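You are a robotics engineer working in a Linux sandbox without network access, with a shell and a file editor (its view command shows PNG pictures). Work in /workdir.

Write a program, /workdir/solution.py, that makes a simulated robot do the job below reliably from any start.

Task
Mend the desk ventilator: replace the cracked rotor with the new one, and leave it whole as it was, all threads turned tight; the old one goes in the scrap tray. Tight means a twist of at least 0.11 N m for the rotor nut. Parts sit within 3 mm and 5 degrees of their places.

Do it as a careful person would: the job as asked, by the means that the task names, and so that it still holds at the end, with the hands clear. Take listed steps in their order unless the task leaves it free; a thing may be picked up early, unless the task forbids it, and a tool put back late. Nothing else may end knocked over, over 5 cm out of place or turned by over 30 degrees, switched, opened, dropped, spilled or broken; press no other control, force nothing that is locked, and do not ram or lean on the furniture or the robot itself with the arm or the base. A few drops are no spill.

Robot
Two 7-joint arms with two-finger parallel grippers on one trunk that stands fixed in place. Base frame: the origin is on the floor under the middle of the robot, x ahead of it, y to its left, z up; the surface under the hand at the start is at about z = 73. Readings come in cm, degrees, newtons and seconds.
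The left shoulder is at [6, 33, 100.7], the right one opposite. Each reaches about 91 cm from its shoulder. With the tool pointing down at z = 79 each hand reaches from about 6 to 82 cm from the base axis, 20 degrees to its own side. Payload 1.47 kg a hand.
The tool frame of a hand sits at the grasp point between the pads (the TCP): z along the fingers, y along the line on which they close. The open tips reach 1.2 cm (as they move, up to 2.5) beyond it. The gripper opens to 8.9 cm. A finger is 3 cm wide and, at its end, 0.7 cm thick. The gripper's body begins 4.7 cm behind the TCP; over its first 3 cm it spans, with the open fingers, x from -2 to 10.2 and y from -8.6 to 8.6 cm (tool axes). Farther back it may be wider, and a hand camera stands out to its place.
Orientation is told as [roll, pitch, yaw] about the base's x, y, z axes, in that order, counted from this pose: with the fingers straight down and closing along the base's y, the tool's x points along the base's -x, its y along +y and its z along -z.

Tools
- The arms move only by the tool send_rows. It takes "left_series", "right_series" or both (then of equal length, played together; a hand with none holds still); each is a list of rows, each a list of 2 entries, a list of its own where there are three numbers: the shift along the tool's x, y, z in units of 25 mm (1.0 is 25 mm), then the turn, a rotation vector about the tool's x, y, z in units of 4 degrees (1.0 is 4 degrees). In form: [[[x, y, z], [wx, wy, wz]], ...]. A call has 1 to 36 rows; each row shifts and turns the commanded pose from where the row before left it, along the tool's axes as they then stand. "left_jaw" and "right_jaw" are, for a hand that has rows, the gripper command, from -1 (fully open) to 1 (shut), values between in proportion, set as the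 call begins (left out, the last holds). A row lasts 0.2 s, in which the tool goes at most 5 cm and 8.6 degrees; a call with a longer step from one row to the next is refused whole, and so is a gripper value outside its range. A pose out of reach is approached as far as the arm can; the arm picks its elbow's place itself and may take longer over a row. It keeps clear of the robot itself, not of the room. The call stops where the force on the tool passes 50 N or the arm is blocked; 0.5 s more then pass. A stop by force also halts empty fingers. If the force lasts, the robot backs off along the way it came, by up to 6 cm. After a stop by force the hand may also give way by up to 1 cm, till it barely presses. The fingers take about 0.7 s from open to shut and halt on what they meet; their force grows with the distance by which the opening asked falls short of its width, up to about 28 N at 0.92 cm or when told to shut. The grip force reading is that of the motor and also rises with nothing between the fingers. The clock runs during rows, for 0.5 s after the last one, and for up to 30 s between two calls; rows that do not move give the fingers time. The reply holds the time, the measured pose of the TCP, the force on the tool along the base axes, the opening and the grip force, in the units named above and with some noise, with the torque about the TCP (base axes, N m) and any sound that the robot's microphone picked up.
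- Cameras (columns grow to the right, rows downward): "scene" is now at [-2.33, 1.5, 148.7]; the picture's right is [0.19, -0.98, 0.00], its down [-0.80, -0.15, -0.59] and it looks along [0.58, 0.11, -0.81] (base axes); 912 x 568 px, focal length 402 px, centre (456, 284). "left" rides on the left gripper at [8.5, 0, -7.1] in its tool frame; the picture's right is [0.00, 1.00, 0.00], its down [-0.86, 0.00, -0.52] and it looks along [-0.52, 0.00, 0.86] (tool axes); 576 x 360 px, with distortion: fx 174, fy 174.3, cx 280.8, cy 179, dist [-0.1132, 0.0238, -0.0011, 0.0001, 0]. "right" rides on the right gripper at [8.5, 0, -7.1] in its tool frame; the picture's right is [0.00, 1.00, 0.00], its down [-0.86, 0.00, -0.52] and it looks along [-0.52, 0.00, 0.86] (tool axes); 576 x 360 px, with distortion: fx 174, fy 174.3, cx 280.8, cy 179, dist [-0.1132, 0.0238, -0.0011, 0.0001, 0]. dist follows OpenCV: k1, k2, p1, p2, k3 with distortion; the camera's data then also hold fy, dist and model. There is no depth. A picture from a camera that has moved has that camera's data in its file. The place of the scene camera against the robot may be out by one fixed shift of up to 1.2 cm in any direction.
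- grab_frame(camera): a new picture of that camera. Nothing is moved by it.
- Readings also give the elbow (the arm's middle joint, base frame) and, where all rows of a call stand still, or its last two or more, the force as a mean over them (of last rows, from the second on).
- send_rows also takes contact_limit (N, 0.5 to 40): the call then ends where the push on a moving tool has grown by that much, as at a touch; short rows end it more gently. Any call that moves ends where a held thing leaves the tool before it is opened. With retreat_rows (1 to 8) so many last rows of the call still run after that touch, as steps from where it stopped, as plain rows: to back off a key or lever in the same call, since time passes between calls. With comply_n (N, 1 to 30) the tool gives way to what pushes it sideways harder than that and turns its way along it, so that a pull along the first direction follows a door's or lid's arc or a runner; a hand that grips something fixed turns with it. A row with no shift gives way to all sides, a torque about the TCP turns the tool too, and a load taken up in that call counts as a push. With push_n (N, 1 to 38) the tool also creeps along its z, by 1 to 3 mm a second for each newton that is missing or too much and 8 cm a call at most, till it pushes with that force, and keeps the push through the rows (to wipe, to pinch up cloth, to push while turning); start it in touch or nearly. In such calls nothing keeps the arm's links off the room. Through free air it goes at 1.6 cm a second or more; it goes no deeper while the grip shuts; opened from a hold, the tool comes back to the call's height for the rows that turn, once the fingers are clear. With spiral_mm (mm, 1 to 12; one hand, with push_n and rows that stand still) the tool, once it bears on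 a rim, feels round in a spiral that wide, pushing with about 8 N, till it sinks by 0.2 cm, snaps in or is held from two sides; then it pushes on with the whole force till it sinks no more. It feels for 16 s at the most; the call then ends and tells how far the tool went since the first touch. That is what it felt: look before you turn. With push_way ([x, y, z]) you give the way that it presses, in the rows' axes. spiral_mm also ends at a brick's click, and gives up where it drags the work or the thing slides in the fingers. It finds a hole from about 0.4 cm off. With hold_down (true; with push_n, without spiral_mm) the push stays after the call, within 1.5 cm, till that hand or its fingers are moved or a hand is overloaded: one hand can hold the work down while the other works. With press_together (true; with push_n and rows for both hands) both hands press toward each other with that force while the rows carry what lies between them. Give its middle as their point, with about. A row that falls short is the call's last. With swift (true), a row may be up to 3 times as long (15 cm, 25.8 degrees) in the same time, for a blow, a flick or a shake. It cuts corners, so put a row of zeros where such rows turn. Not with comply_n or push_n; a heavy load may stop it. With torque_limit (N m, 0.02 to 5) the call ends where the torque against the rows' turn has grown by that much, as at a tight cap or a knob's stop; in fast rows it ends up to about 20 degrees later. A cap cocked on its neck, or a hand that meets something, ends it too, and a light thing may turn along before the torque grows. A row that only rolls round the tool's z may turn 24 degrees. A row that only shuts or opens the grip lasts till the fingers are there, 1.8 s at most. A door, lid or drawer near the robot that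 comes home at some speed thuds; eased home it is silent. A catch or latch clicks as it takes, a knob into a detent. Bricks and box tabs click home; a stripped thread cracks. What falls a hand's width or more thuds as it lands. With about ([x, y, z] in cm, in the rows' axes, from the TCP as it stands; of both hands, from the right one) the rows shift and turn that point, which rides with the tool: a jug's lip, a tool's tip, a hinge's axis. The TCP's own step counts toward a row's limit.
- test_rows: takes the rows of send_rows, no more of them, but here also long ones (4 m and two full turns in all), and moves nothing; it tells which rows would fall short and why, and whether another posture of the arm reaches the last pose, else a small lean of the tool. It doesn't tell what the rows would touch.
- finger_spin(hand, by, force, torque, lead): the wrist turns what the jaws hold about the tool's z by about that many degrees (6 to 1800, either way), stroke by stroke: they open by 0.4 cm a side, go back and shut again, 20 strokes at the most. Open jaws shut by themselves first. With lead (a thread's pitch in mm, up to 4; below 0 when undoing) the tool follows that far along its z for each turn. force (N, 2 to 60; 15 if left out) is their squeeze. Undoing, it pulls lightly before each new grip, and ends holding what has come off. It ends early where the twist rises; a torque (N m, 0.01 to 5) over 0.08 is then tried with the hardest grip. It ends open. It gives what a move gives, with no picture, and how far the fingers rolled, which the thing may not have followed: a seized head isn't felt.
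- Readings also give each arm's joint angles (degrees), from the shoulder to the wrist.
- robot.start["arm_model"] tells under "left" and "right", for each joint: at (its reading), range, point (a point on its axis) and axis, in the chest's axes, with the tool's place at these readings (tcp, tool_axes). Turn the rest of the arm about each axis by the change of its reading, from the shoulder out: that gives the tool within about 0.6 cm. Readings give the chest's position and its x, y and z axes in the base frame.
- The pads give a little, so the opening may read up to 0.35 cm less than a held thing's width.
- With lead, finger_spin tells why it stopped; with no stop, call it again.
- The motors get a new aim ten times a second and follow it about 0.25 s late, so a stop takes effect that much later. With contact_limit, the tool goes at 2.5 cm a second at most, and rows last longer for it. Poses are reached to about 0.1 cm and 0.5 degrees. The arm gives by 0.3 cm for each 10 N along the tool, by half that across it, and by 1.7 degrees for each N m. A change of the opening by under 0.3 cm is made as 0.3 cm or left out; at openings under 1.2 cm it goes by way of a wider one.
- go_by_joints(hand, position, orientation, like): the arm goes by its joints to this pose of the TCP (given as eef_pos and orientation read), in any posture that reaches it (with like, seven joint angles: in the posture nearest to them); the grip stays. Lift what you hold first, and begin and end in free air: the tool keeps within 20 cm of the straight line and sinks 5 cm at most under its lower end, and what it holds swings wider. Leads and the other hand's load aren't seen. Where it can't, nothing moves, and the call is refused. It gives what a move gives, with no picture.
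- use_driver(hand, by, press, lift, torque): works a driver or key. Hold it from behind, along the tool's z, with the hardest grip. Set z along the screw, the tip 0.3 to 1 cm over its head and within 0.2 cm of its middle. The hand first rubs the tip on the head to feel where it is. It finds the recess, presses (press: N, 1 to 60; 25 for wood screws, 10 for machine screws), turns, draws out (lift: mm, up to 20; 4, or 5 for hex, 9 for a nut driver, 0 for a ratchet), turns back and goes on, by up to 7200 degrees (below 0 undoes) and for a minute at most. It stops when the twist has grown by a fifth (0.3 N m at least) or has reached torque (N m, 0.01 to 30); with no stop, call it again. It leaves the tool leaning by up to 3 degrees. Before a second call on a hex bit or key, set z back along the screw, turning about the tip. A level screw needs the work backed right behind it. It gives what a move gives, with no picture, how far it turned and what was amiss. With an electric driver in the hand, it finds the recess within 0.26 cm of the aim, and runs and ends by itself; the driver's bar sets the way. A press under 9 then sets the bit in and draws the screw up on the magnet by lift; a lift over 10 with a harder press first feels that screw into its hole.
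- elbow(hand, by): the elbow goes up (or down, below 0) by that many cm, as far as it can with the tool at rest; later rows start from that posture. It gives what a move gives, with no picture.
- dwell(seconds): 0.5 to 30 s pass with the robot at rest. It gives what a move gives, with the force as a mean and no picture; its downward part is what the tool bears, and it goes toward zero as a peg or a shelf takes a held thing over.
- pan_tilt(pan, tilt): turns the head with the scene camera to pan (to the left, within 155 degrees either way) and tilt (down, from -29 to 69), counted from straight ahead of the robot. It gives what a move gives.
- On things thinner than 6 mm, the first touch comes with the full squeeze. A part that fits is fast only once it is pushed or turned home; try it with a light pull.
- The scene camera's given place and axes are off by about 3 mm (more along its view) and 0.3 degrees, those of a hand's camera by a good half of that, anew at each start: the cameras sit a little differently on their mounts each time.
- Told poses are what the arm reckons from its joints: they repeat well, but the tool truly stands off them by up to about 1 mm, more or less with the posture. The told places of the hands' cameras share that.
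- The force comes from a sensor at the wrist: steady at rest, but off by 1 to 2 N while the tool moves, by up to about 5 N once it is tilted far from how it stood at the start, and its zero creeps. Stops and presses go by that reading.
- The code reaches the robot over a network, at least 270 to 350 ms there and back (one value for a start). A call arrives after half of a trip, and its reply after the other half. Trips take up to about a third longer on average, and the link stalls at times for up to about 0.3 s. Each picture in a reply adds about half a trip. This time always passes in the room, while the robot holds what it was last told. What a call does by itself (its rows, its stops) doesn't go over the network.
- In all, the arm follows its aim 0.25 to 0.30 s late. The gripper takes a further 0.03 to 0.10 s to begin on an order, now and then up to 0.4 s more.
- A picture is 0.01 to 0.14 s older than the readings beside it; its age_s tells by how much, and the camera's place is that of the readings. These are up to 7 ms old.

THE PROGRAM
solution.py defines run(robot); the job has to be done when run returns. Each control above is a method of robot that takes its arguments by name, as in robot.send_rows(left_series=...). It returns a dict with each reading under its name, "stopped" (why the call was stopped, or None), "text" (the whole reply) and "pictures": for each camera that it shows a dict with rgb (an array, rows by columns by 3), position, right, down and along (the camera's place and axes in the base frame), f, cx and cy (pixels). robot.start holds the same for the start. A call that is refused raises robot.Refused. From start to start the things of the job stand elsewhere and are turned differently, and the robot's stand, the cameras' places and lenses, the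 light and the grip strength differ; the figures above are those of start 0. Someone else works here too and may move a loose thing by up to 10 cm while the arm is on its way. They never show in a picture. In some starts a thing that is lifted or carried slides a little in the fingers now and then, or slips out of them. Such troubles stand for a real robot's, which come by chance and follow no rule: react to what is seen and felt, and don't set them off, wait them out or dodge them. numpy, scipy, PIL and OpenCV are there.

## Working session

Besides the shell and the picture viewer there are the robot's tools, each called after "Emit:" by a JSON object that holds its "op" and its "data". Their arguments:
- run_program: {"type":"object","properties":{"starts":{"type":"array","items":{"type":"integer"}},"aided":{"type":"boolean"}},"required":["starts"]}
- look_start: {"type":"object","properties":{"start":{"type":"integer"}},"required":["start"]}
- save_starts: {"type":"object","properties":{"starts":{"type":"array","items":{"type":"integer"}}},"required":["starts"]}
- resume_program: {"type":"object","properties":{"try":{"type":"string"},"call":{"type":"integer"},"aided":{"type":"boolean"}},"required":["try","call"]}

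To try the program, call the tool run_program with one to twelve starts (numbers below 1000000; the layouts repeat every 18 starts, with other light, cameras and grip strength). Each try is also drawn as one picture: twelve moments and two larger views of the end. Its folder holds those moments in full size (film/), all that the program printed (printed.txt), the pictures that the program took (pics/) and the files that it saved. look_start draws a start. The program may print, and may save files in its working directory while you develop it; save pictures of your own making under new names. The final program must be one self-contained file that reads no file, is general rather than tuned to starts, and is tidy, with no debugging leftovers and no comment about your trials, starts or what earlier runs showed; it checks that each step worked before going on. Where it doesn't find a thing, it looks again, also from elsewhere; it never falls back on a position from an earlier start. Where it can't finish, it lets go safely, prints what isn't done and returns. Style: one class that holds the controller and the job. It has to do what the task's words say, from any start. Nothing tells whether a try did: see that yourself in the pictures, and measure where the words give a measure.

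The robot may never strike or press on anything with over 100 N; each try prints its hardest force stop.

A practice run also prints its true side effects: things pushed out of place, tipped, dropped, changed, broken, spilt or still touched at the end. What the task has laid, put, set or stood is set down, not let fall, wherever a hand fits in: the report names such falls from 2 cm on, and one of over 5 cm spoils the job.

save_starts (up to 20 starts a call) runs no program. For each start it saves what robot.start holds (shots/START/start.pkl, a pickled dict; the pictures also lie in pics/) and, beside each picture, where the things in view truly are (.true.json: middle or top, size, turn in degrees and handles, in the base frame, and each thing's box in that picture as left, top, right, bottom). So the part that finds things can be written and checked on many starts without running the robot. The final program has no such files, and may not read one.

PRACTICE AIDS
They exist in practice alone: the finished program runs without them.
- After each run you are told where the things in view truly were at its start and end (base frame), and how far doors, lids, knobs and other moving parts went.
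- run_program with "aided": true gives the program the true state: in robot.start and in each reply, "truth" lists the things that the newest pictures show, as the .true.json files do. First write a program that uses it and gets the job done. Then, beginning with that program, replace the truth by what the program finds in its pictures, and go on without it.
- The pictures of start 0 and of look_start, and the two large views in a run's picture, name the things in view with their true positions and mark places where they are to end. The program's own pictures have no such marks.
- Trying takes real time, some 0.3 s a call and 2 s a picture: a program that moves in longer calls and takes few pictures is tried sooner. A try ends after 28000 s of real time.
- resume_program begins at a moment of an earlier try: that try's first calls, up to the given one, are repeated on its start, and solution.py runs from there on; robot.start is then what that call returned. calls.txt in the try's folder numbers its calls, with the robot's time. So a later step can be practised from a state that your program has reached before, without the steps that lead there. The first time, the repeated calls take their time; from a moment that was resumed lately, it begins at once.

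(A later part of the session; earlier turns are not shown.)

```bash
cd /workdir && ls && ls dev runs && cat dev/main.py
```

```text
dev
pics
runs
shots
solution.py
start0
dev:
aid.py
base.py
e1.py
e10.py
e11.py
e12.py
e13.py
e14.py
e15.py
e16.py
e17.py
e18.py
e19.py
e2.py
e3.py
e4.py
e5.py
e6.py
e7.py
e8.py
e9.py
ed.py
f.sh
kin.py
last.sh
log.py
main.py
mont.py
pk.py

runs:
002_start1
003_start0
004_start0
005_start0
006_start0
007_start0
008_start0
009_start0
010_start0
011_start0
012_start0
013_start0
014_start0
015_start0
016_start0
017_start0
018_start0
019_start0
020_start0
021_start0
022_start0
023_start0
024_start0
025_start0
025_start15
025_start7
026_start1
026_start10
026_start11
026_start12
026_start13
026_start2
026_start3
026_start4
026_start5
026_start6
026_start8
026_start9
"""Mend the desk ventilator: swap its cracked rotor for the new one.

Lengths are in cm and angles in degrees; places are in the robot's base frame.
"""
from collections import namedtuple
from functools import partial

import cv2
import numpy as np
from scipy import ndimage
from scipy.spatial.transform import Rotation

TABLE = 73.0
CARRY = TABLE + 22.0        # tool height at which a held part clears the ventilator
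REST = {"left": (44.0, 22.0, TABLE + 31.0), "right": (44.0, -42.0, TABLE + 31.0)}
SHOULDER = {"left": (6.0, 33.0), "right": (6.0, -33.0)}
SIDE = {"left": 1, "right": -1}
OTHER = {"left": "right", "right": "left"}
FINGERTIP = 2.5             # how far nearly shut fingers reach beyond the tool point
STANDOFF = 8.3              # height of the tool over what its camera measures
STILL = [[0, 0, 0], [0, 0, 0]]
TRIES = 5

RIM_HEIGHT, RIM_RADIUS = TABLE + 13.1, 10.1
PEG_RADIUS = 10.8
KNOB_TOP = TABLE + 17.4
TRAY_FLOOR, TRAY_HEIGHT, TRAY_WIDTH = TABLE + 0.4, 2.8, 18.0
NUT_PITCH = 1.0             # mm
NUT_TWIST = 0.16            # N m

# width: where the fingers hold it; area: what shows of its colour from above;
# grip, mark: heights of the tool point and of the sighted feature over its foot;
# seat: height of its foot when fitted; lead: how far it sinks into its seat.
Part = namedtuple("Part", "name hand colour radius width area grip mark seat lead")
CLIPS = {hand: Part(f"{hand} clip", hand, "red", 1.65, 2.2, 9.5, 3.15, 0.8, TABLE + 13.1, 1.2)
         for hand in SIDE}
GUARD = Part("guard", "left", "teal", 9.6, 4.1, 16.0, 6.25, 4.3, TABLE + 12.5, 0.6)
NUT = Part("nut", "left", "teal", 1.5, 2.95, 9.5, 2.9, 1.0, TABLE + 12.0, 1.0)
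OLD_ROTOR = Part("old rotor", "left", "brown", 7.8, 3.35, 95.0, 4.2, 2.8, TABLE + 9.2, 3.8)
NEW_ROTOR = OLD_ROTOR._replace(name="new rotor", colour="blue")


class VentilatorMender:
    """Finds the parts in the pictures, moves the arms and does the job."""

    def __init__(self, robot):
        self.robot = robot
        self.state = robot.start
        self.yaw = dict.fromkeys(SIDE)          # unwrapped; None while the posture is unknown
        self.aim = dict.fromkeys(SIDE)          # the axes each tool is meant to have
        self.held = dict.fromkeys(SIDE)
        self.pressing = dict.fromkeys(SIDE, False)
        self.camera_shift = {hand: np.zeros(3) for hand in SIDE}
        self.view = None                        # the picture of the latest measurement
        self.centre = None                      # the ventilator's axis
        self.bearing = None                     # from its axis to its left peg
        self.tray = None
        self.places = {}                        # where loose parts were last known to lie

    # ---------------------------------------------------------------- the job

    def run(self):
        steps = [
            ("find the ventilator", self.find_ventilator),
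            ("take the left clip off", partial(self.take_clip_off, "left")),
            ("take the right clip off", partial(self.take_clip_off, "right")),
            ("take the guard off", self.take_guard_off),
            ("unscrew the nut", self.unscrew_nut),
            ("put the old rotor in the scrap tray", self.scrap_old_rotor),
            ("fit the new rotor", self.fit_new_rotor),
            ("screw the nut on", self.screw_nut_on),
            ("tighten the nut", self.tighten_nut),
            ("fit the guard", self.fit_guard),
            ("fit the left clip", partial(self.fit_clip, "left")),
            ("fit the right clip", partial(self.fit_clip, "right")),
        ]
        while steps and self.attempt(*steps[0]):
            steps.pop(0)
        self.let_go()
        print("Not done: " + "; ".join(name for name, _ in steps) if steps else "Done.")

    def attempt(self, name, step):
        """Run a step; after a setback, free the hands and begin it again."""
        for _ in range(TRIES):
            try:
                step()
                return True
            except (RuntimeError, self.robot.Refused) as trouble:
                print(f"Setback in '{name}': {trouble}")
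                self.let_go()
        return False

    def let_go(self):
        """Set down what is carried, release what is not, and draw both hands back."""
        for hand in sorted(SIDE, key=lambda hand: self.held[hand] is not None):
            for action in (self.park, self.release, self.rest):
                try:
                    action(hand)
                except (RuntimeError, self.robot.Refused) as trouble:
                    print(f"Setback in clearing the {hand} hand: {trouble}")

    def find_ventilator(self):
        for hand in SIDE:
            self.swing(hand, 270 * SIDE[hand])
        for pan, tilt in ((5, 52), (25, 45), (-20, 45)):
            self.call("pan_tilt", pan=pan, tilt=tilt)
            found = self.see_ventilator(self.picture("scene"))
            if found:
                self.centre, self.bearing = found
                break
        else:
            raise RuntimeError("the ventilator is not in sight")
        self.survey()
        self.calibrate("left", self.centre, RIM_HEIGHT, self.see_rim)
        self.rest("left")
        clip = CLIPS["right"]
        self.calibrate("right", self.peg("right"), clip.seat + clip.mark,
                       partial(self.see_part, part=clip, foot=clip.seat))
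        self.rest("right")

    def take_clip_off(self, hand):
        clip = CLIPS[hand]
        self.survey()
        self.rest("left")
        self.hold_ventilator(OTHER[hand])
        place = self.sight(clip, self.peg(hand), clip.seat, 270 * SIDE[hand], within=2.5)
        if place is not None:
            self.grip(clip, place, clip.seat)
            self.shift(hand, 2.5, step=0.2)
            self.take(clip)
        self.rest(OTHER[hand])
        self.put_aside(clip, self.peg(hand))

    def take_guard_off(self):
        self.survey()
        place = self.sight(GUARD, self.centre, GUARD.seat, 270, within=5.0)
        if place is not None:
            self.grip(GUARD, place, GUARD.seat)
            self.shift("left", 1.5, step=0.3)
            self.take(GUARD)
        self.put_aside(GUARD, self.centre)

    def unscrew_nut(self):
        self.survey()
        if self.sight(NUT, self.centre, NUT.seat, 270, within=1.5) is not None:
            self.grip(NUT, self.centre, NUT.seat)
            self.spin(-1, "come off", force=25)
            self.shift("left", 1.0, step=0.2)
            self.take(NUT)
        self.put_aside(NUT, self.centre)

    def scrap_old_rotor(self):
        self.survey()
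        place, foot = self.centre, OLD_ROTOR.seat
        seated = self.see_part(self.view, place, OLD_ROTOR, foot, within=3.0) is not None
        self.find_tray()
        if not seated:
            place, foot = self.find_loose(OLD_ROTOR, self.tray), TABLE
        lean = self.lean_for(self.tray)
        part = OLD_ROTOR._replace(grip=OLD_ROTOR.grip + self.lean_rise(lean))
        self.travel("left", place, self.toward_shoulder(place), lean)
        self.grip(part, place, foot)
        self.shift("left", 4.5, step=0.5)
        self.take(part)
        way = self.tray - self.centre
        clear = self.centre + way * min(1.0, 21.0 / np.linalg.norm(way))
        self.travel("left", clear, self.toward_shoulder(self.tray), lean)
        self.set_down(part, self.tray, TRAY_FLOOR)
        self.places[OLD_ROTOR.name] = self.tray
        picture = self.look_at_tray()
        if self.see_part(picture, self.tray, OLD_ROTOR, TRAY_FLOOR, within=3.0) is None:
            raise RuntimeError("the old rotor does not lie in the tray")

    def fit_new_rotor(self):
        self.survey()
        self.pick_up(NEW_ROTOR)
        self.insert(NEW_ROTOR, self.centre, NEW_ROTOR.seat + 1.0, spiral=4)
        self.release("left")

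    def screw_nut_on(self):
        self.survey()
        self.pick_up(NUT)
        self.insert(NUT, self.centre, NUT.seat + 0.8, spiral=3)
        self.spin(1, "twist", force=20, torque=0.07)
        self.release("left")

    def tighten_nut(self):
        self.survey()
        self.send("left", [STILL] * 4)
        zero = self.state["left_wrist_torque"][2]
        self.grip(NUT, self.centre, NUT.seat)
        for _ in range(40):
            self.send("left", [[[0, 0, 0], [0, 0, 0.5]]] * 2 + [STILL] * 3)
            if self.state["left_wrist_torque"][2] - zero >= NUT_TWIST:
                break
        else:
            raise RuntimeError("the nut is not tight yet")
        self.release("left")
        self.yaw["left"] = None

    def fit_guard(self):
        self.survey()
        self.pick_up(GUARD)
        self.insert(GUARD, self.centre, GUARD.seat + 0.3, spiral=3)
        self.release("left")

    def fit_clip(self, hand):
        clip = CLIPS[hand]
        self.survey()
        self.rest("left")
        self.pick_up(clip)
        self.travel(hand, self.peg(hand), 270 * SIDE[hand])
        self.hold_ventilator(OTHER[hand])
        self.insert(clip, self.peg(hand), clip.seat + 0.9, spiral=5)
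        for force in (20, 29, 38):
            self.press(hand, force)
            if "snap" in self.state["text"]:
                break
        else:
            raise RuntimeError("the clip did not snap home")
        self.release(hand)
        self.rest(OTHER[hand])
        self.rest(hand)

    # ---------------------------------------------------------------- handling

    def hold_ventilator(self, hand):
        """Press on the guard's knob with shut fingers, leaning away from the other hand."""
        side = SIDE[hand]
        self.rise(hand)
        self.jaw(hand, 0)
        axes = self.axes(225 * side, 25, 125 * side)
        point = np.append(self.centre, KNOB_TOP) - FINGERTIP * axes[:, 2]
        self.move(hand, point + [0, 0, 6], axes)
        self.move(hand, point + [0, 0, 1.5], axes)
        self.touch(hand, point[2] - 0.8)
        self.press(hand, 30, hold_down=True)

    def press(self, hand, force, **options):
        """Push straight down, giving way to the sides."""
        self.pressing[hand] = force > 1
        self.send(hand, [STILL] * 15, push_n=force, push_way=(-self.pose(hand)[1][2]).tolist(),
                  comply_n=1, **options)

    def ease(self, hand):
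        if self.pressing[hand]:
            self.press(hand, 1)

    def grip(self, part, place, foot):
        hand, height = part.hand, foot + part.grip
        self.jaw(hand, part.width + 2.0)
        self.settle(hand, (*place, height + 2.5))
        self.move(hand, (*place, height), step=0.5, contact_limit=6)
        if self.state["stopped"]:
            raise RuntimeError(f"the fingers met something beside the {part.name}")
        self.jaw(hand, 0)
        self.check_grip(part)

    def check_grip(self, part):
        if abs(self.state[part.hand + "_finger_gap"] - part.width) > 0.45:
            self.held[part.hand] = None
            raise RuntimeError(f"the {part.name} is not in the fingers")

    def take(self, part):
        """Count a gripped part as carried from here on, and lift it."""
        self.check_grip(part)
        self.held[part.hand] = part
        self.rise(part.hand)

    def pick_up(self, part):
        place = self.find_loose(part, self.places.get(part.name))
        self.grip(part, place, TABLE)
        self.take(part)

    def put_aside(self, part, seat):
        """Park a part just taken off; if it is already off its seat, find where it lies."""
        if self.held[part.hand]:
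            self.park(part.hand)
        else:
            self.find_loose(part, seat)
        if part.hand == "right":
            self.rest("right")

    def park(self, hand):
        part = self.held[hand]
        if part:
            self.rise(hand)
            place = self.free_place(part)
            self.travel(hand, place, self.clear_yaw(hand, place))
            self.places[part.name] = place
            self.set_down(part, place, TABLE)

    def set_down(self, part, place, floor):
        hand, height = part.hand, floor + part.grip
        self.move(hand, (*place, height + 8.0))
        self.move(hand, (*place, height + 2.0), step=0.5, contact_limit=6)
        if not self.state["stopped"]:
            self.touch(hand, height - 1.5)
        if self.pose(hand)[0][2] > height + 1.5:
            raise RuntimeError(f"something is in the way of the {part.name}")
        self.release(hand)

    def insert(self, part, place, entered, spiral):
        """Lower a held part onto its seat and feel for the way in until its foot is below `entered`."""
        hand = part.hand
        self.travel(hand, place, self.yaw[hand])
        self.settle(hand, (*place, part.seat + part.lead + part.grip + 1.2))
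        self.touch(hand, part.seat + part.grip - 1.0)
        for _ in range(4):
            if self.pose(hand)[0][2] - part.grip < entered:
                self.held[hand] = None
                return
            self.send(hand, [STILL] * 5, push_n=5, spiral_mm=spiral)
        raise RuntimeError(f"the {part.name} does not go onto its seat")

    def spin(self, way, sign, **options):
        """Turn the nut on (way 1) or off (way -1) until the reply holds `sign`."""
        self.yaw["left"] = None
        for _ in range(5):
            self.call("finger_spin", hand="left", by=1800 * way, lead=NUT_PITCH * way, **options)
            if sign in (self.state["stopped"] or ""):
                return
        raise RuntimeError("the nut does not run along its thread")

    def release(self, hand):
        """Open the fingers a little and go straight up."""
        self.held[hand] = None
        self.ease(hand)
        self.jaw(hand, min(self.state[hand + "_finger_gap"] + 1.6, 8.8))
        self.shift(hand, 3.0, step=1.0)

    # ---------------------------------------------------------------- looking

    def picture(self, camera):
        picture = dict(self.robot.grab_frame(camera=camera)["pictures"][camera])
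        if camera in SIDE:
            picture["position"] = picture["position"] + self.pose(camera)[1] @ self.camera_shift[camera]
        rgb = picture["rgb"].astype(np.float32)
        red, green, blue = np.moveaxis(np.log(cv2.blur(rgb, (5, 5)) + 8), -1, 0)
        table = (abs(green - (red + blue) / 2 - 0.2) < 0.09) & (abs(red - blue) < 0.4)
        if table.mean() > 0.02:
            rgb *= np.float32([60, 75, 60]) / np.median(rgb[table], axis=0)
        picture["rgb"] = rgb
        return picture

    def measure(self, hand, guess, height, yaw, see):
        """Hover over a feature until `see` finds it right under the tool; return its place."""
        self.travel(hand, guess, yaw)
        self.jaw(hand, 6.0)
        for _ in range(4):
            self.hover(hand, guess, height + STANDOFF)
            self.view = self.picture(hand)
            place = see(self.view, guess)
            if place is None or np.linalg.norm(place - guess) < 0.6:
                return place
            guess = place
        return None

    def calibrate(self, hand, guess, height, see):
        """Sight one feature from opposite yaws to learn how far the camera is off its told place."""
        places, frames = [], []
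        for yaw in (90, 270):
            places.append(self.measure(hand, guess, height, yaw * SIDE[hand], see))
            frames.append(self.pose(hand)[1][:2, :2])
        if any(place is None for place in places):
            raise RuntimeError(f"the {hand} camera does not see the ventilator")
        shift = np.linalg.solve(frames[0] - frames[1], places[1] - places[0])
        if np.linalg.norm(shift) > 1.0:
            raise RuntimeError(f"the two views of the {hand} camera disagree")
        self.camera_shift[hand][:2] += shift

    def survey(self):
        """Measure where the ventilator stands and how it is turned."""
        self.centre = self.measure("left", self.centre, RIM_HEIGHT, 270, self.see_rim)
        self.bearing = self.see_lug(self.view)

    def sight(self, part, guess, foot, yaw, within):
        see = partial(self.see_part, part=part, foot=foot, within=within)
        return self.measure(part.hand, guess, foot + part.mark, yaw, see)

    def find_loose(self, part, guess):
        """Find a part on the table and leave its hand hovering over it."""
        seen = self.see_part(self.picture("scene"), guess, part, TABLE, within=30.0)
        place = self.sight(part, seen, TABLE, self.clear_yaw(part.hand, seen), within=12.0)
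        self.places[part.name] = place
        return place

    def find_tray(self):
        self.tray = self.see_tray(self.picture("scene"), None)
        self.tray = self.see_tray(self.look_at_tray(), self.tray)

    def look_at_tray(self):
        lean, yaw = self.lean_for(self.tray), self.toward_shoulder(self.tray)
        back = (2 + 14 * np.sin(np.radians(lean))) * self.heading(yaw)
        self.travel("left", self.tray + back, yaw, lean)
        return self.picture("left")

    def free_place(self, part):
        """The free spot of table nearest to where this part is best kept."""
        middle, half, cell = self.centre + (-22, -10), 36.0, 0.5
        grid = self.grid(middle, half, cell)
        free = self.mask(self.plan(self.picture("scene"), grid, TABLE), "table")
        room = ndimage.distance_transform_edt(np.pad(ndimage.binary_closing(free), 1))[1:-1, 1:-1] * cell
        reach = np.linalg.norm(grid - SHOULDER[part.hand], axis=-1)
        liked = {"guard": (-24, -12), "right clip": (-19, -27)}.get(part.name, (-24, 6))
        lack = (np.maximum(0, max(part.radius + 2.5, 6.0) - room)
                + np.maximum(0, 23 - np.linalg.norm(grid - self.centre, axis=-1))
                + np.maximum(0, abs(reach - 49.5) - 14.5))
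        cost = 20 * lack + np.linalg.norm(grid - self.centre - liked, axis=-1)
        return grid[np.unravel_index(cost.argmin(), cost.shape)]

    # ---------------------------------------------------------------- pictures

    @staticmethod
    def grid(middle, half, cell):
        steps = np.arange(-half, half + cell / 2, cell)
        return np.stack(np.meshgrid(steps, steps, indexing="ij"), axis=-1) + middle

    @staticmethod
    def plan(picture, grid, height):
        """The picture's colours at these places of a level plane; black where it shows none."""
        rays = np.dstack([grid, np.full(grid.shape[:2], height)]) - picture["position"]
        depth = np.maximum(rays @ picture["along"], 1.0)
        x, y = rays @ picture["right"] / depth, rays @ picture["down"] / depth
        k1, k2, p1, p2, k3 = picture.get("dist", np.zeros(5))
        r2 = x * x + y * y
        radial = 1 + r2 * (k1 + r2 * (k2 + r2 * k3))
        u = (x * radial + 2 * p1 * x * y + p2 * (r2 + 2 * x * x)) * picture["f"] + picture["cx"]
        v = (y * radial + 2 * p2 * x * y + p1 * (r2 + 2 * y * y)) * picture.get("fy", picture["f"]) + picture["cy"]
        return cv2.remap(picture["rgb"], np.float32(u), np.float32(v), cv2.INTER_LINEAR)

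    @staticmethod
    def mask(rgb, colour):
        red, green, blue = np.moveaxis(np.log(cv2.blur(rgb, (3, 3)) + 8), -1, 0)
        return {
            "table": (green - (red + blue) / 2 > 0.1) & (abs(red - blue) < 0.35) & (green > red),
        }[colour]

    # ---------------------------------------------------------------- moving

    def peg(self, hand):
        return self.centre + SIDE[hand] * PEG_RADIUS * self.heading(self.bearing)

    @staticmethod
    def heading(angle):
        return np.array([np.cos(np.radians(angle)), np.sin(np.radians(angle))])

    @staticmethod
    def toward_shoulder(place, hand="left"):
        """The bearing from a place to a shoulder; mirrored for the right one."""
        x, y = np.subtract(SHOULDER[hand], place[:2])
        return np.degrees(np.arctan2(SIDE[hand] * y, x)) % 360

    @staticmethod
    def lean_for(place):
        """How far the left tool has to lean to reach a place."""
        beyond = np.linalg.norm(place - SHOULDER["left"]) - 68.0
        return np.degrees(np.arcsin(np.clip(beyond / 24.0, 0, 0.58)))

    @staticmethod
    def lean_rise(lean):
        """How much lower the fingers' lowest corner lies when the tool leans."""
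        return FINGERTIP * (np.cos(np.radians(lean)) - 1) + 1.5 * np.sin(np.radians(lean))

    def clear_yaw(self, hand, place):
        """A yaw at which the hand, low over a place, keeps off the ventilator and stays inboard."""
        def lack(yaw):
            outline = place + [12 * self.heading(yaw + 180), 7 * self.heading(yaw + 90), 7 * self.heading(yaw - 90)]
            near = 15.0 - np.linalg.norm(outline - self.centre, axis=1).min()
            outboard = outline[0, 1] - max(self.centre[1] + 36.0, place[1])
            return max(0.0, near) + max(0.0, outboard)
        middle = self.toward_shoulder(place, hand)      # the yaw at which the wrist joint is centred
        return min((yaw * SIDE[hand] for yaw in range(270, 0, -45) if abs(yaw - middle) < 135), key=lack)

    @classmethod
    def axes(cls, yaw, lean=0.0, toward=None):
        """The tool's axes, pointing down, with the wrist leaning toward a bearing (the yaw's own)."""
        hinge = np.append(cls.heading((yaw if toward is None else toward) + 90), 0)
        turn = Rotation.from_rotvec(np.radians(lean) * hinge) * Rotation.from_euler("z", yaw, degrees=True)
        return turn.as_matrix() * [-1, 1, -1]

    def pose(self, hand):
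        turn = Rotation.from_euler("xyz", self.state[hand + "_orientation"], degrees=True)
        return np.array(self.state[hand + "_eef_pos"], float), turn.as_matrix() * [-1, 1, -1]

    def call(self, control, **arguments):
        self.state = getattr(self.robot, control)(**arguments)
        for part in filter(None, self.held.values()):
            self.check_grip(part)

    def send(self, hand, rows, **options):
        self.call("send_rows", **{hand + "_series": rows}, **options)

    def jaw(self, hand, gap):
        if abs(self.state[hand + "_finger_gap"] - gap) > 0.3:
            self.send(hand, [STILL], **{hand + "_jaw": 1 - gap / 4.44})

    def move(self, hand, point, axes=None, step=2.5, **options):
        """Go straight to a pose; only a move with a contact limit may be stopped short."""
        start, frame = self.pose(hand)
        way = np.subtract(point, start)
        turn = Rotation.from_matrix(frame.T @ (frame if axes is None else axes)).as_rotvec()
        count = int(min(36, max(1, np.ceil(np.linalg.norm(way) / step), np.ceil(np.linalg.norm(turn) / 0.11))))
        rows = [[(way @ frame @ Rotation.from_rotvec(turn * i / count).as_matrix() / count / 2.5).tolist(),
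                 (np.degrees(turn) / count / 4).tolist()] for i in range(count)]
        self.send(hand, rows, **options)
        if self.state["stopped"] and "contact_limit" not in options:
            raise RuntimeError(self.state["stopped"])

    def shift(self, hand, up, step):
        self.move(hand, self.pose(hand)[0] + [0, 0, up], step=step)

    def settle(self, hand, point):
        """Go to a point and take out what is left of the error."""
        self.move(hand, point, self.aim[hand])
        for _ in range(2):
            error = np.subtract(point, self.pose(hand)[0])
            if np.linalg.norm(error[:2]) < 0.06:
                break
            self.move(hand, point - 0.3 * error)

    def hover(self, hand, place, height):
        self.move(hand, (*place, height), self.aim[hand])

    def touch(self, hand, lowest):
        self.move(hand, (*self.pose(hand)[0][:2], lowest), step=0.2, contact_limit=2.5)
        if not self.state["stopped"]:
            raise RuntimeError("nothing was felt under the hand")

    def rise(self, hand):
        if self.pressing[hand]:
            self.release(hand)
        up = CARRY - self.pose(hand)[0][2]
        if up > 1.0:
            self.shift(hand, up, step=2.0)

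    def travel(self, hand, place, yaw, lean=0.0):
        """Go over a place at carrying height; a wide turn of the wrist is made at the resting place."""
        if self.yaw[hand] is None or abs(yaw - self.yaw[hand]) > 50:
            self.rest(hand)
            self.swing(hand, yaw)
        self.yaw[hand], self.aim[hand] = yaw, self.axes(yaw, lean)
        if np.linalg.norm(self.pose(hand)[0][:2] - place) > 1.0:
            self.rise(hand)
        self.move(hand, (*place, max(CARRY, min(self.pose(hand)[0][2], CARRY + 2))), self.aim[hand])

    def rest(self, hand):
        if np.linalg.norm(self.pose(hand)[0] - REST[hand]) > 1.0:
            self.rise(hand)
            self.move(hand, REST[hand], None if self.yaw[hand] is None else self.axes(self.yaw[hand]))

    def swing(self, hand, yaw):
        """Take up a yaw at the resting place, with the elbow up and the wrist well within its range."""
        middle = self.toward_shoulder(REST[hand], hand)
        self.call("go_by_joints", hand=hand, position=list(REST[hand]),
                  orientation=[0, 0, (yaw + 180) % 360 - 180],
                  like=[180 - middle, -16, 0, 122, 0, 75, SIDE[hand] * yaw - middle])
        self.yaw[hand] = yaw


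def run(robot):
    VentilatorMender(robot).run()
```

```bash
cd /workdir && cat dev/log.py dev/aid.py dev/pk.py dev/ed.py dev/f.sh dev/last.sh
```

```text
import pickle, sys
_log=open('log.txt','w'); _print=print
def print(*a):
    _print(*a,file=_log,flush=True)
    if str(a[0]).startswith(('Setback','Not done','Done')): _print(*a)
NAMES={'left clip':'guard clip','right clip':'guard clip','guard':'front guard','nut':'rotor nut','old rotor':'cracked rotor','new rotor':'new rotor'}
class Logged(VentilatorMender):
    n=0; truth=None; ncall=0
    def __init__(s, robot):
        super().__init__(robot); s.known={}; s.note(robot.start)
    def note(s, r):
        if not r.get('truth'): return
        new=r['truth']; keep=[]
        for t in s.truth or []:
            same=[n for n in new if n['name']==t['name']]
            if not same or (t['name']=='guard clip' and len(same)==1 and abs(same[0]['centre'][1]-t['centre'][1])>8): keep.append(t)
        s.truth=new+keep
    def true_xy(s, name, near=None):
        out=[]
        for t in s.truth or []:
            if t['name']==name:
                c=np.array(t.get('centre') or t['top'],float)
                if 'rotor' in name and 'nut' not in name: c[:2]-=0.6*s.heading(t['yaw'])
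                out.append((c,t))
        if not out: return None,None
        return min(out,key=lambda o:0 if near is None else np.linalg.norm(o[0][:2]-near[:2]))
    def call(s, control, **a):
        s.state=getattr(s.robot,control)(**a); s.ncall+=1; s.note(s.state)
        L=s.state; h=a.get('hand') or ('right' if 'right_series' in a else 'left')
        fr=[f.name for f in __import__('traceback').extract_stack()[:-1] if f.name not in('send','call','move','run','attempt','<module>') and hasattr(s,f.name)]
        opts={k:v for k,v in a.items() if k in('push_n','spiral_mm','by','torque')}
        extra=[l[:110] for l in L['text'].split('\n') if not l.startswith(('t:','left_','right_','chest','head','left joints','right joints','stops so'))]
        extra=['TOUCH' if 'changed by as much' in l else l for l in extra]
        p=s.held[h]; inh=''
        if p and s.truth:
            c,t=s.true_xy(NAMES[p.name],s.pose(h)[0])
            if c is not None: inh=' inhand %s tilt %s'%(np.round((c-s.pose(h)[0])@s.pose(h)[1],2).tolist(),t.get('tilt'))
        print(f"#{s.ncall} {L['t']} {'>'.join(fr)} {h[0]} {opts or ''} p={L[h+'_eef_pos']} o={L[h+'_orientation']} F={L[h+'_force']} Tz={L[h+'_wrist_torque'][2]} gap={L[h+'_finger_gap']} J={[round(j) for j in L[h+'_joint angles']]}{inh} {extra or ''}".replace(', ',','))
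        for part in filter(None, s.held.values()): s.check_grip(part)
    def picture(s, camera):
        real=s.robot
        class Tap:
            def grab_frame(_, camera):
                s.reply=real.grab_frame(camera=camera); return s.reply
        s.robot=Tap()
        try: pic=super().picture(camera)
        finally: s.robot=real
        s.ncall+=1; s.note(s.reply); s.n+=1
        fr=[f.name for f in __import__('traceback').extract_stack()[:-1] if f.name not in('run','attempt','<module>') and hasattr(s,f.name)]
        raw=dict(s.reply['pictures'][camera]); rgb=raw.pop('rgb')
        raw['png']=cv2.imencode('.png',rgb)[1]
        pickle.dump(dict(pic=raw,cam=camera,where=fr,truth=s.reply.get('truth'),shift=s.camera_shift.get(camera),state={k:v for k,v in s.state.items() if k not in('pictures','truth','arm_model')}),open(f'p{s.n:03d}.pkl','wb'))
        print(f"#{s.ncall} PIC {s.n} {camera} {'>'.join(fr)}")
        for t in s.reply.get('truth') or []:
            if t['name']=='guard clip':
                old=s.known.setdefault('clips',[]); c=np.array(t['centre'])
                if not any(np.linalg.norm(o-c)<0.3 for o in old[-3:]): print('      CLIP',t['centre'],t['tilt']); old.append(c)
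                continue
            if 'centre' not in t and t['name']!='scrap': continue
            c=np.array(t.get('centre') or t['top']); k=t['name']
            if k in NAMES.values() or k in('scrap','desk ventilator'):
                o=s.known.get(k)
                if o is not None and (np.linalg.norm(o[0]-c)>0.25 or (k=='desk ventilator' and abs(o[1]-t['yaw'])>1)): print('      CHANGED',k,o[0].tolist(),o[1],'->',c.tolist(),t['yaw'],t.get('tilt'))
                s.known[k]=(c,t['yaw'])
        return pic
Main=Logged
def run(robot):
    Main(robot).run()


class Aided(Logged):
    def see_ventilator(s,pic):
        return s.true_xy('front guard')[0][:2], 90.0
    def see_rim(s,pic,guess):
        for n in('desk ventilator','front guard','rotor nut'):
            c,t=s.true_xy(n)
            if c is not None and np.linalg.norm(c[:2]-guess)<12: return c[:2]
        return guess
    def see_lug(s,pic):
        c,t=s.true_xy('desk ventilator')
        return s.bearing if c is None else t['yaw']+180
    def see_part(s,picture,guess,part,foot,within=3.0):
        c,t=s.true_xy(NAMES[part.name],guess)
        if c is None or abs(t['foot_top_z'][0]-foot)>1.5: return None
        if guess is not None and np.linalg.norm(c[:2]-guess)>within: return None
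        return c[:2]
    def see_tray(s,pic,guess):
        c,t=s.true_xy('scrap')
        return guess if c is None else c[:2]
Main=Aided
import sys,pickle,cv2,glob,numpy as np
# pk.py run_glob where_substring cols scale -> /tmp/a.png
def load(f):
    d=pickle.load(open(f,'rb')); d['pic']['rgb']=cv2.imdecode(d['pic'].pop('png'),1); d['file']=f; return d
if __name__=='__main__':
    ims=[]
    for f in sorted(glob.glob(f'/workdir/runs/{sys.argv[1]}/p[0-9]*.pkl')):
        d=load(f)
        sel=sys.argv[2]
        if (sel[0].isdigit() and str(int(f[-7:-4])) in sel.split(',')) or (not sel[0].isdigit() and all(w in d['cam']+':'+'>'.join(d['where']) for w in sel.split('+'))):
            im=d['pic']['rgb'][...,::-1]; sc=float(sys.argv[4])*576/im.shape[1]
            im=cv2.resize(im,(int(576*float(sys.argv[4])),int(360*float(sys.argv[4]))),interpolation=cv2.INTER_AREA)
            cv2.putText(im,f.split('/')[-2]+' '+f[-7:-4],(2,12),0,0.4,(0,255,255),1); ims.append(im)
    c=int(sys.argv[3]); ims+= [ims[0]*0]*(-len(ims)%c)
    cv2.imwrite('/tmp/a.png',np.vstack([np.hstack(ims[i:i+c]) for i in range(0,len(ims),c)]))
class Ed:
    def __init__(s,f='/workdir/dev/main.py'): s.f=f; s.s=open(f).read()
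    def rep(s,a,b):
        assert s.s.count(a)==1,(s.s.count(a),a); s.s=s.s.replace(a,b)
    def save(s): open(s.f,'w').write(s.s)
#!/bin/bash
sed 's/ o=\[[^]]*\]//; s/ J=\[[^]]*\]//; s/the commanded pose.*//; s/the left tool went since the first touch/went/; s/the right tool went since the first touch/went/; s/stopped in row . (\(left\|right\) hand): //' | cut -c1-${1:-200}
#!/bin/bash
R=$(ls -d /workdir/runs/* | tail -1); echo $R; tail -1 $R/calls.txt
sed 's/.."stopped in row.*asked.*/TOUCH/' $R/printed.txt | cut -c1-${1:-200}
```

View /workdir/start0/pics/000_scene.png

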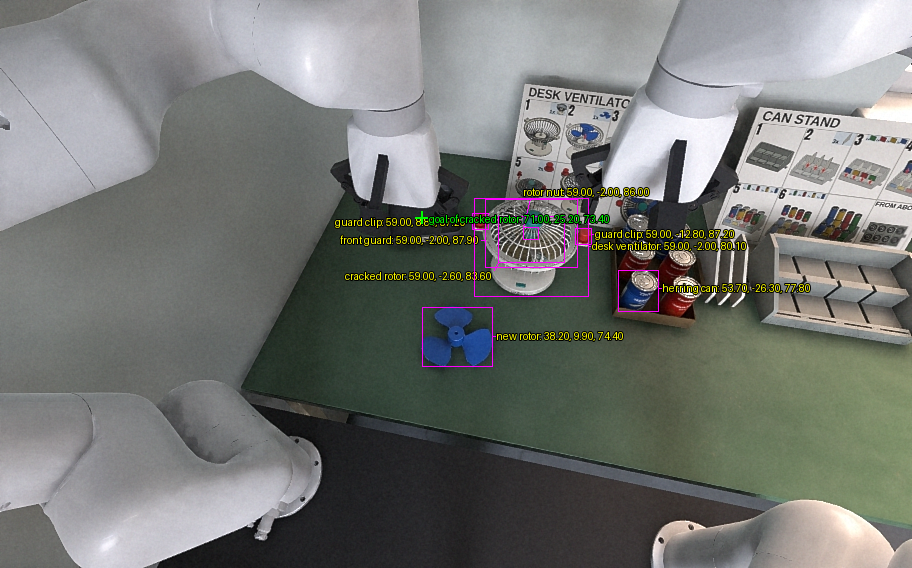

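```bash
cd /workdir && grep "PIC" runs/026_start1/log.txt | cut -c1-120; ls runs/026_start1 | head -80 | tr '\n' ' '; grep -h "CHANGED \(new rotor\|scrap\)" runs/026*/log.txt runs/025*/printed.txt | head -60
```

```text
#4 PIC 1 scene find_ventilator
#8 PIC 2 left find_ventilator>survey>measure
#13 PIC 3 left find_ventilator>calibrate>measure
#18 PIC 4 left find_ventilator>calibrate>measure
#24 PIC 5 right find_ventilator>calibrate>measure
#29 PIC 6 right find_ventilator>calibrate>measure
#33 PIC 7 left take_clip_off>survey>measure
#42 PIC 8 left take_clip_off>sight>measure
#53 PIC 9 scene take_clip_off>put_aside>park>free_place
#64 PIC 10 left take_clip_off>survey>measure
#74 PIC 11 right take_clip_off>sight>measure
#87 PIC 12 scene take_clip_off>put_aside>park>free_place
#99 PIC 13 left take_guard_off>survey>measure
#102 PIC 14 left take_guard_off>sight>measure
#109 PIC 15 scene take_guard_off>put_aside>park>free_place
#120 PIC 16 left unscrew_nut>survey>measure
#123 PIC 17 left unscrew_nut>sight>measure
#134 PIC 18 scene unscrew_nut>put_aside>park>free_place
#147 PIC 19 left scrap_old_rotor>survey>measure
#148 PIC 20 scene scrap_old_rotor>find_tray
#152 PIC 21 left scrap_old_rotor>find_tray>look_at_tray
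#168 PIC 22 left scrap_old_rotor>look_at_tray
#174 PIC 23 left fit_new_rotor>survey>measure
#175 PIC 24 scene fit_new_rotor>pick_up>find_loose
#178 PIC 25 left fit_new_rotor>pick_up>find_loose>sight>measure
#194 PIC 26 left screw_nut_on>survey>measure
#195 PIC 27 scene screw_nut_on>pick_up>find_loose
#198 PIC 28 left screw_nut_on>pick_up>find_loose>sight>measure
#220 PIC 29 left tighten_nut>survey>measure
#239 PIC 30 left fit_guard>survey>measure
#240 PIC 31 scene fit_guard>pick_up>find_loose
#243 PIC 32 left fit_guard>pick_up>find_loose>sight>measure
#256 PIC 33 left fit_clip>survey>measure
#258 PIC 34 scene fit_clip>pick_up>find_loose
#261 PIC 35 left fit_clip>pick_up>find_loose>sight>measure
#292 PIC 36 left fit_clip>survey>measure
#294 PIC 37 scene fit_clip>pick_up>find_loose
#298 PIC 38 right fit_clip>pick_up>find_loose>sight>measure
calls.txt film film.png log.txt p001.pkl p002.pkl p003.pkl p004.pkl p005.pkl p006.pkl p007.pkl p008.pkl p009.pkl p010.pkl p011.pkl p012.pkl p013.pkl p014.pkl p015.pkl p016.pkl p017.pkl p018.pkl p019.pkl p020.pkl p021.pkl p022.pkl p023.pkl p024.pkl p025.pkl p026.pkl p027.pkl p028.pkl p029.pkl p030.pkl p031.pkl p032.pkl p033.pkl p034.pkl p035.pkl p036.pkl p037.pkl p038.pkl pics printed.txt solution.py       CHANGED new rotor [37.4, 9.7, 74.4] -137.0 -> [58.4, -2.4, 83.6] -137.0 0
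      CHANGED new rotor [43.1, 22.6, 74.4] -81.0 -> [58.9, -2.5, 83.6] -81.0 0
      CHANGED new rotor [48.0, 29.6, 74.4] 60.0 -> [59.2, -1.4, 83.6] 65.0 0
      CHANGED new rotor [42.3, 27.2, 74.4] 111.0 -> [58.8, -1.4, 83.6] 110.0 0
      CHANGED new rotor [57.9, 25.9, 74.4] -1.0 -> [59.6, 3.0, 83.6] -1.0 0
      CHANGED new rotor [48.3, 21.4, 74.4] 82.0 -> [59.0, -1.3, 83.6] 82.0 0
      CHANGED new rotor [52.4, 27.3, 74.4] 64.0 -> [59.3, -1.3, 83.6] 64.0 0
      CHANGED new rotor [59.3, -1.3, 83.6] 64.0 -> [60.2, -0.3, 83.6] 55.0 0
      CHANGED new rotor [49.2, 34.8, 74.4] -109.0 -> [58.6, 2.5, 83.6] -108.0 0
      CHANGED new rotor [45.0, 24.8, 74.4] 135.0 -> [58.6, -1.5, 83.6] 135.0 0
      CHANGED new rotor [42.9, 29.5, 74.4] 46.0 -> [64.5, 3.5, 83.6] 46.0 0
      CHANGED new rotor [40.2, 23.8, 74.4] 19.0 -> [59.3, -2.1, 83.6] 19.0 0
      CHANGED new rotor [59.3, -2.1, 83.6] 19.0 -> [59.3, -2.4, 83.6] -18.0 0
      CHANGED new rotor [59.3, -2.4, 83.6] -18.0 -> [59.7, -3.2, 83.6] -25.0 0
      CHANGED new rotor [59.7, -3.2, 83.6] -25.0 -> [59.7, -4.0, 83.6] -30.0 0
      CHANGED new rotor [56.9, 29.5, 74.4] -8.0 -> [59.5, -2.0, 83.6] -8.0 0
      CHANGED new rotor [38.2, 9.9, 74.4] 17.0 -> [59.5, -1.8, 83.6] 17.0 0
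      CHANGED new rotor [44.1, 31.6, 74.4] 14.0 -> [64.6, 3.1, 83.6] 15.0 0
      CHANGED new rotor [41.8, 26.5, 74.4] 166.0 -> [63.4, 8.2, 83.6] 166.0 0
```

```bash
cd /workdir && python3 dev/pk.py 026_start1 "2,3,5,6,8,11,14,17,19,21,22,23,25,26,28,29,30,32,33,35,38" 3 0.9 && cp /tmp/a.png /tmp/b.png && python3 dev/pk.py 026_start1 "1,9,12,15,18,20,24,27,31,34,37" 3 1.0
```

```text
(no output)
```

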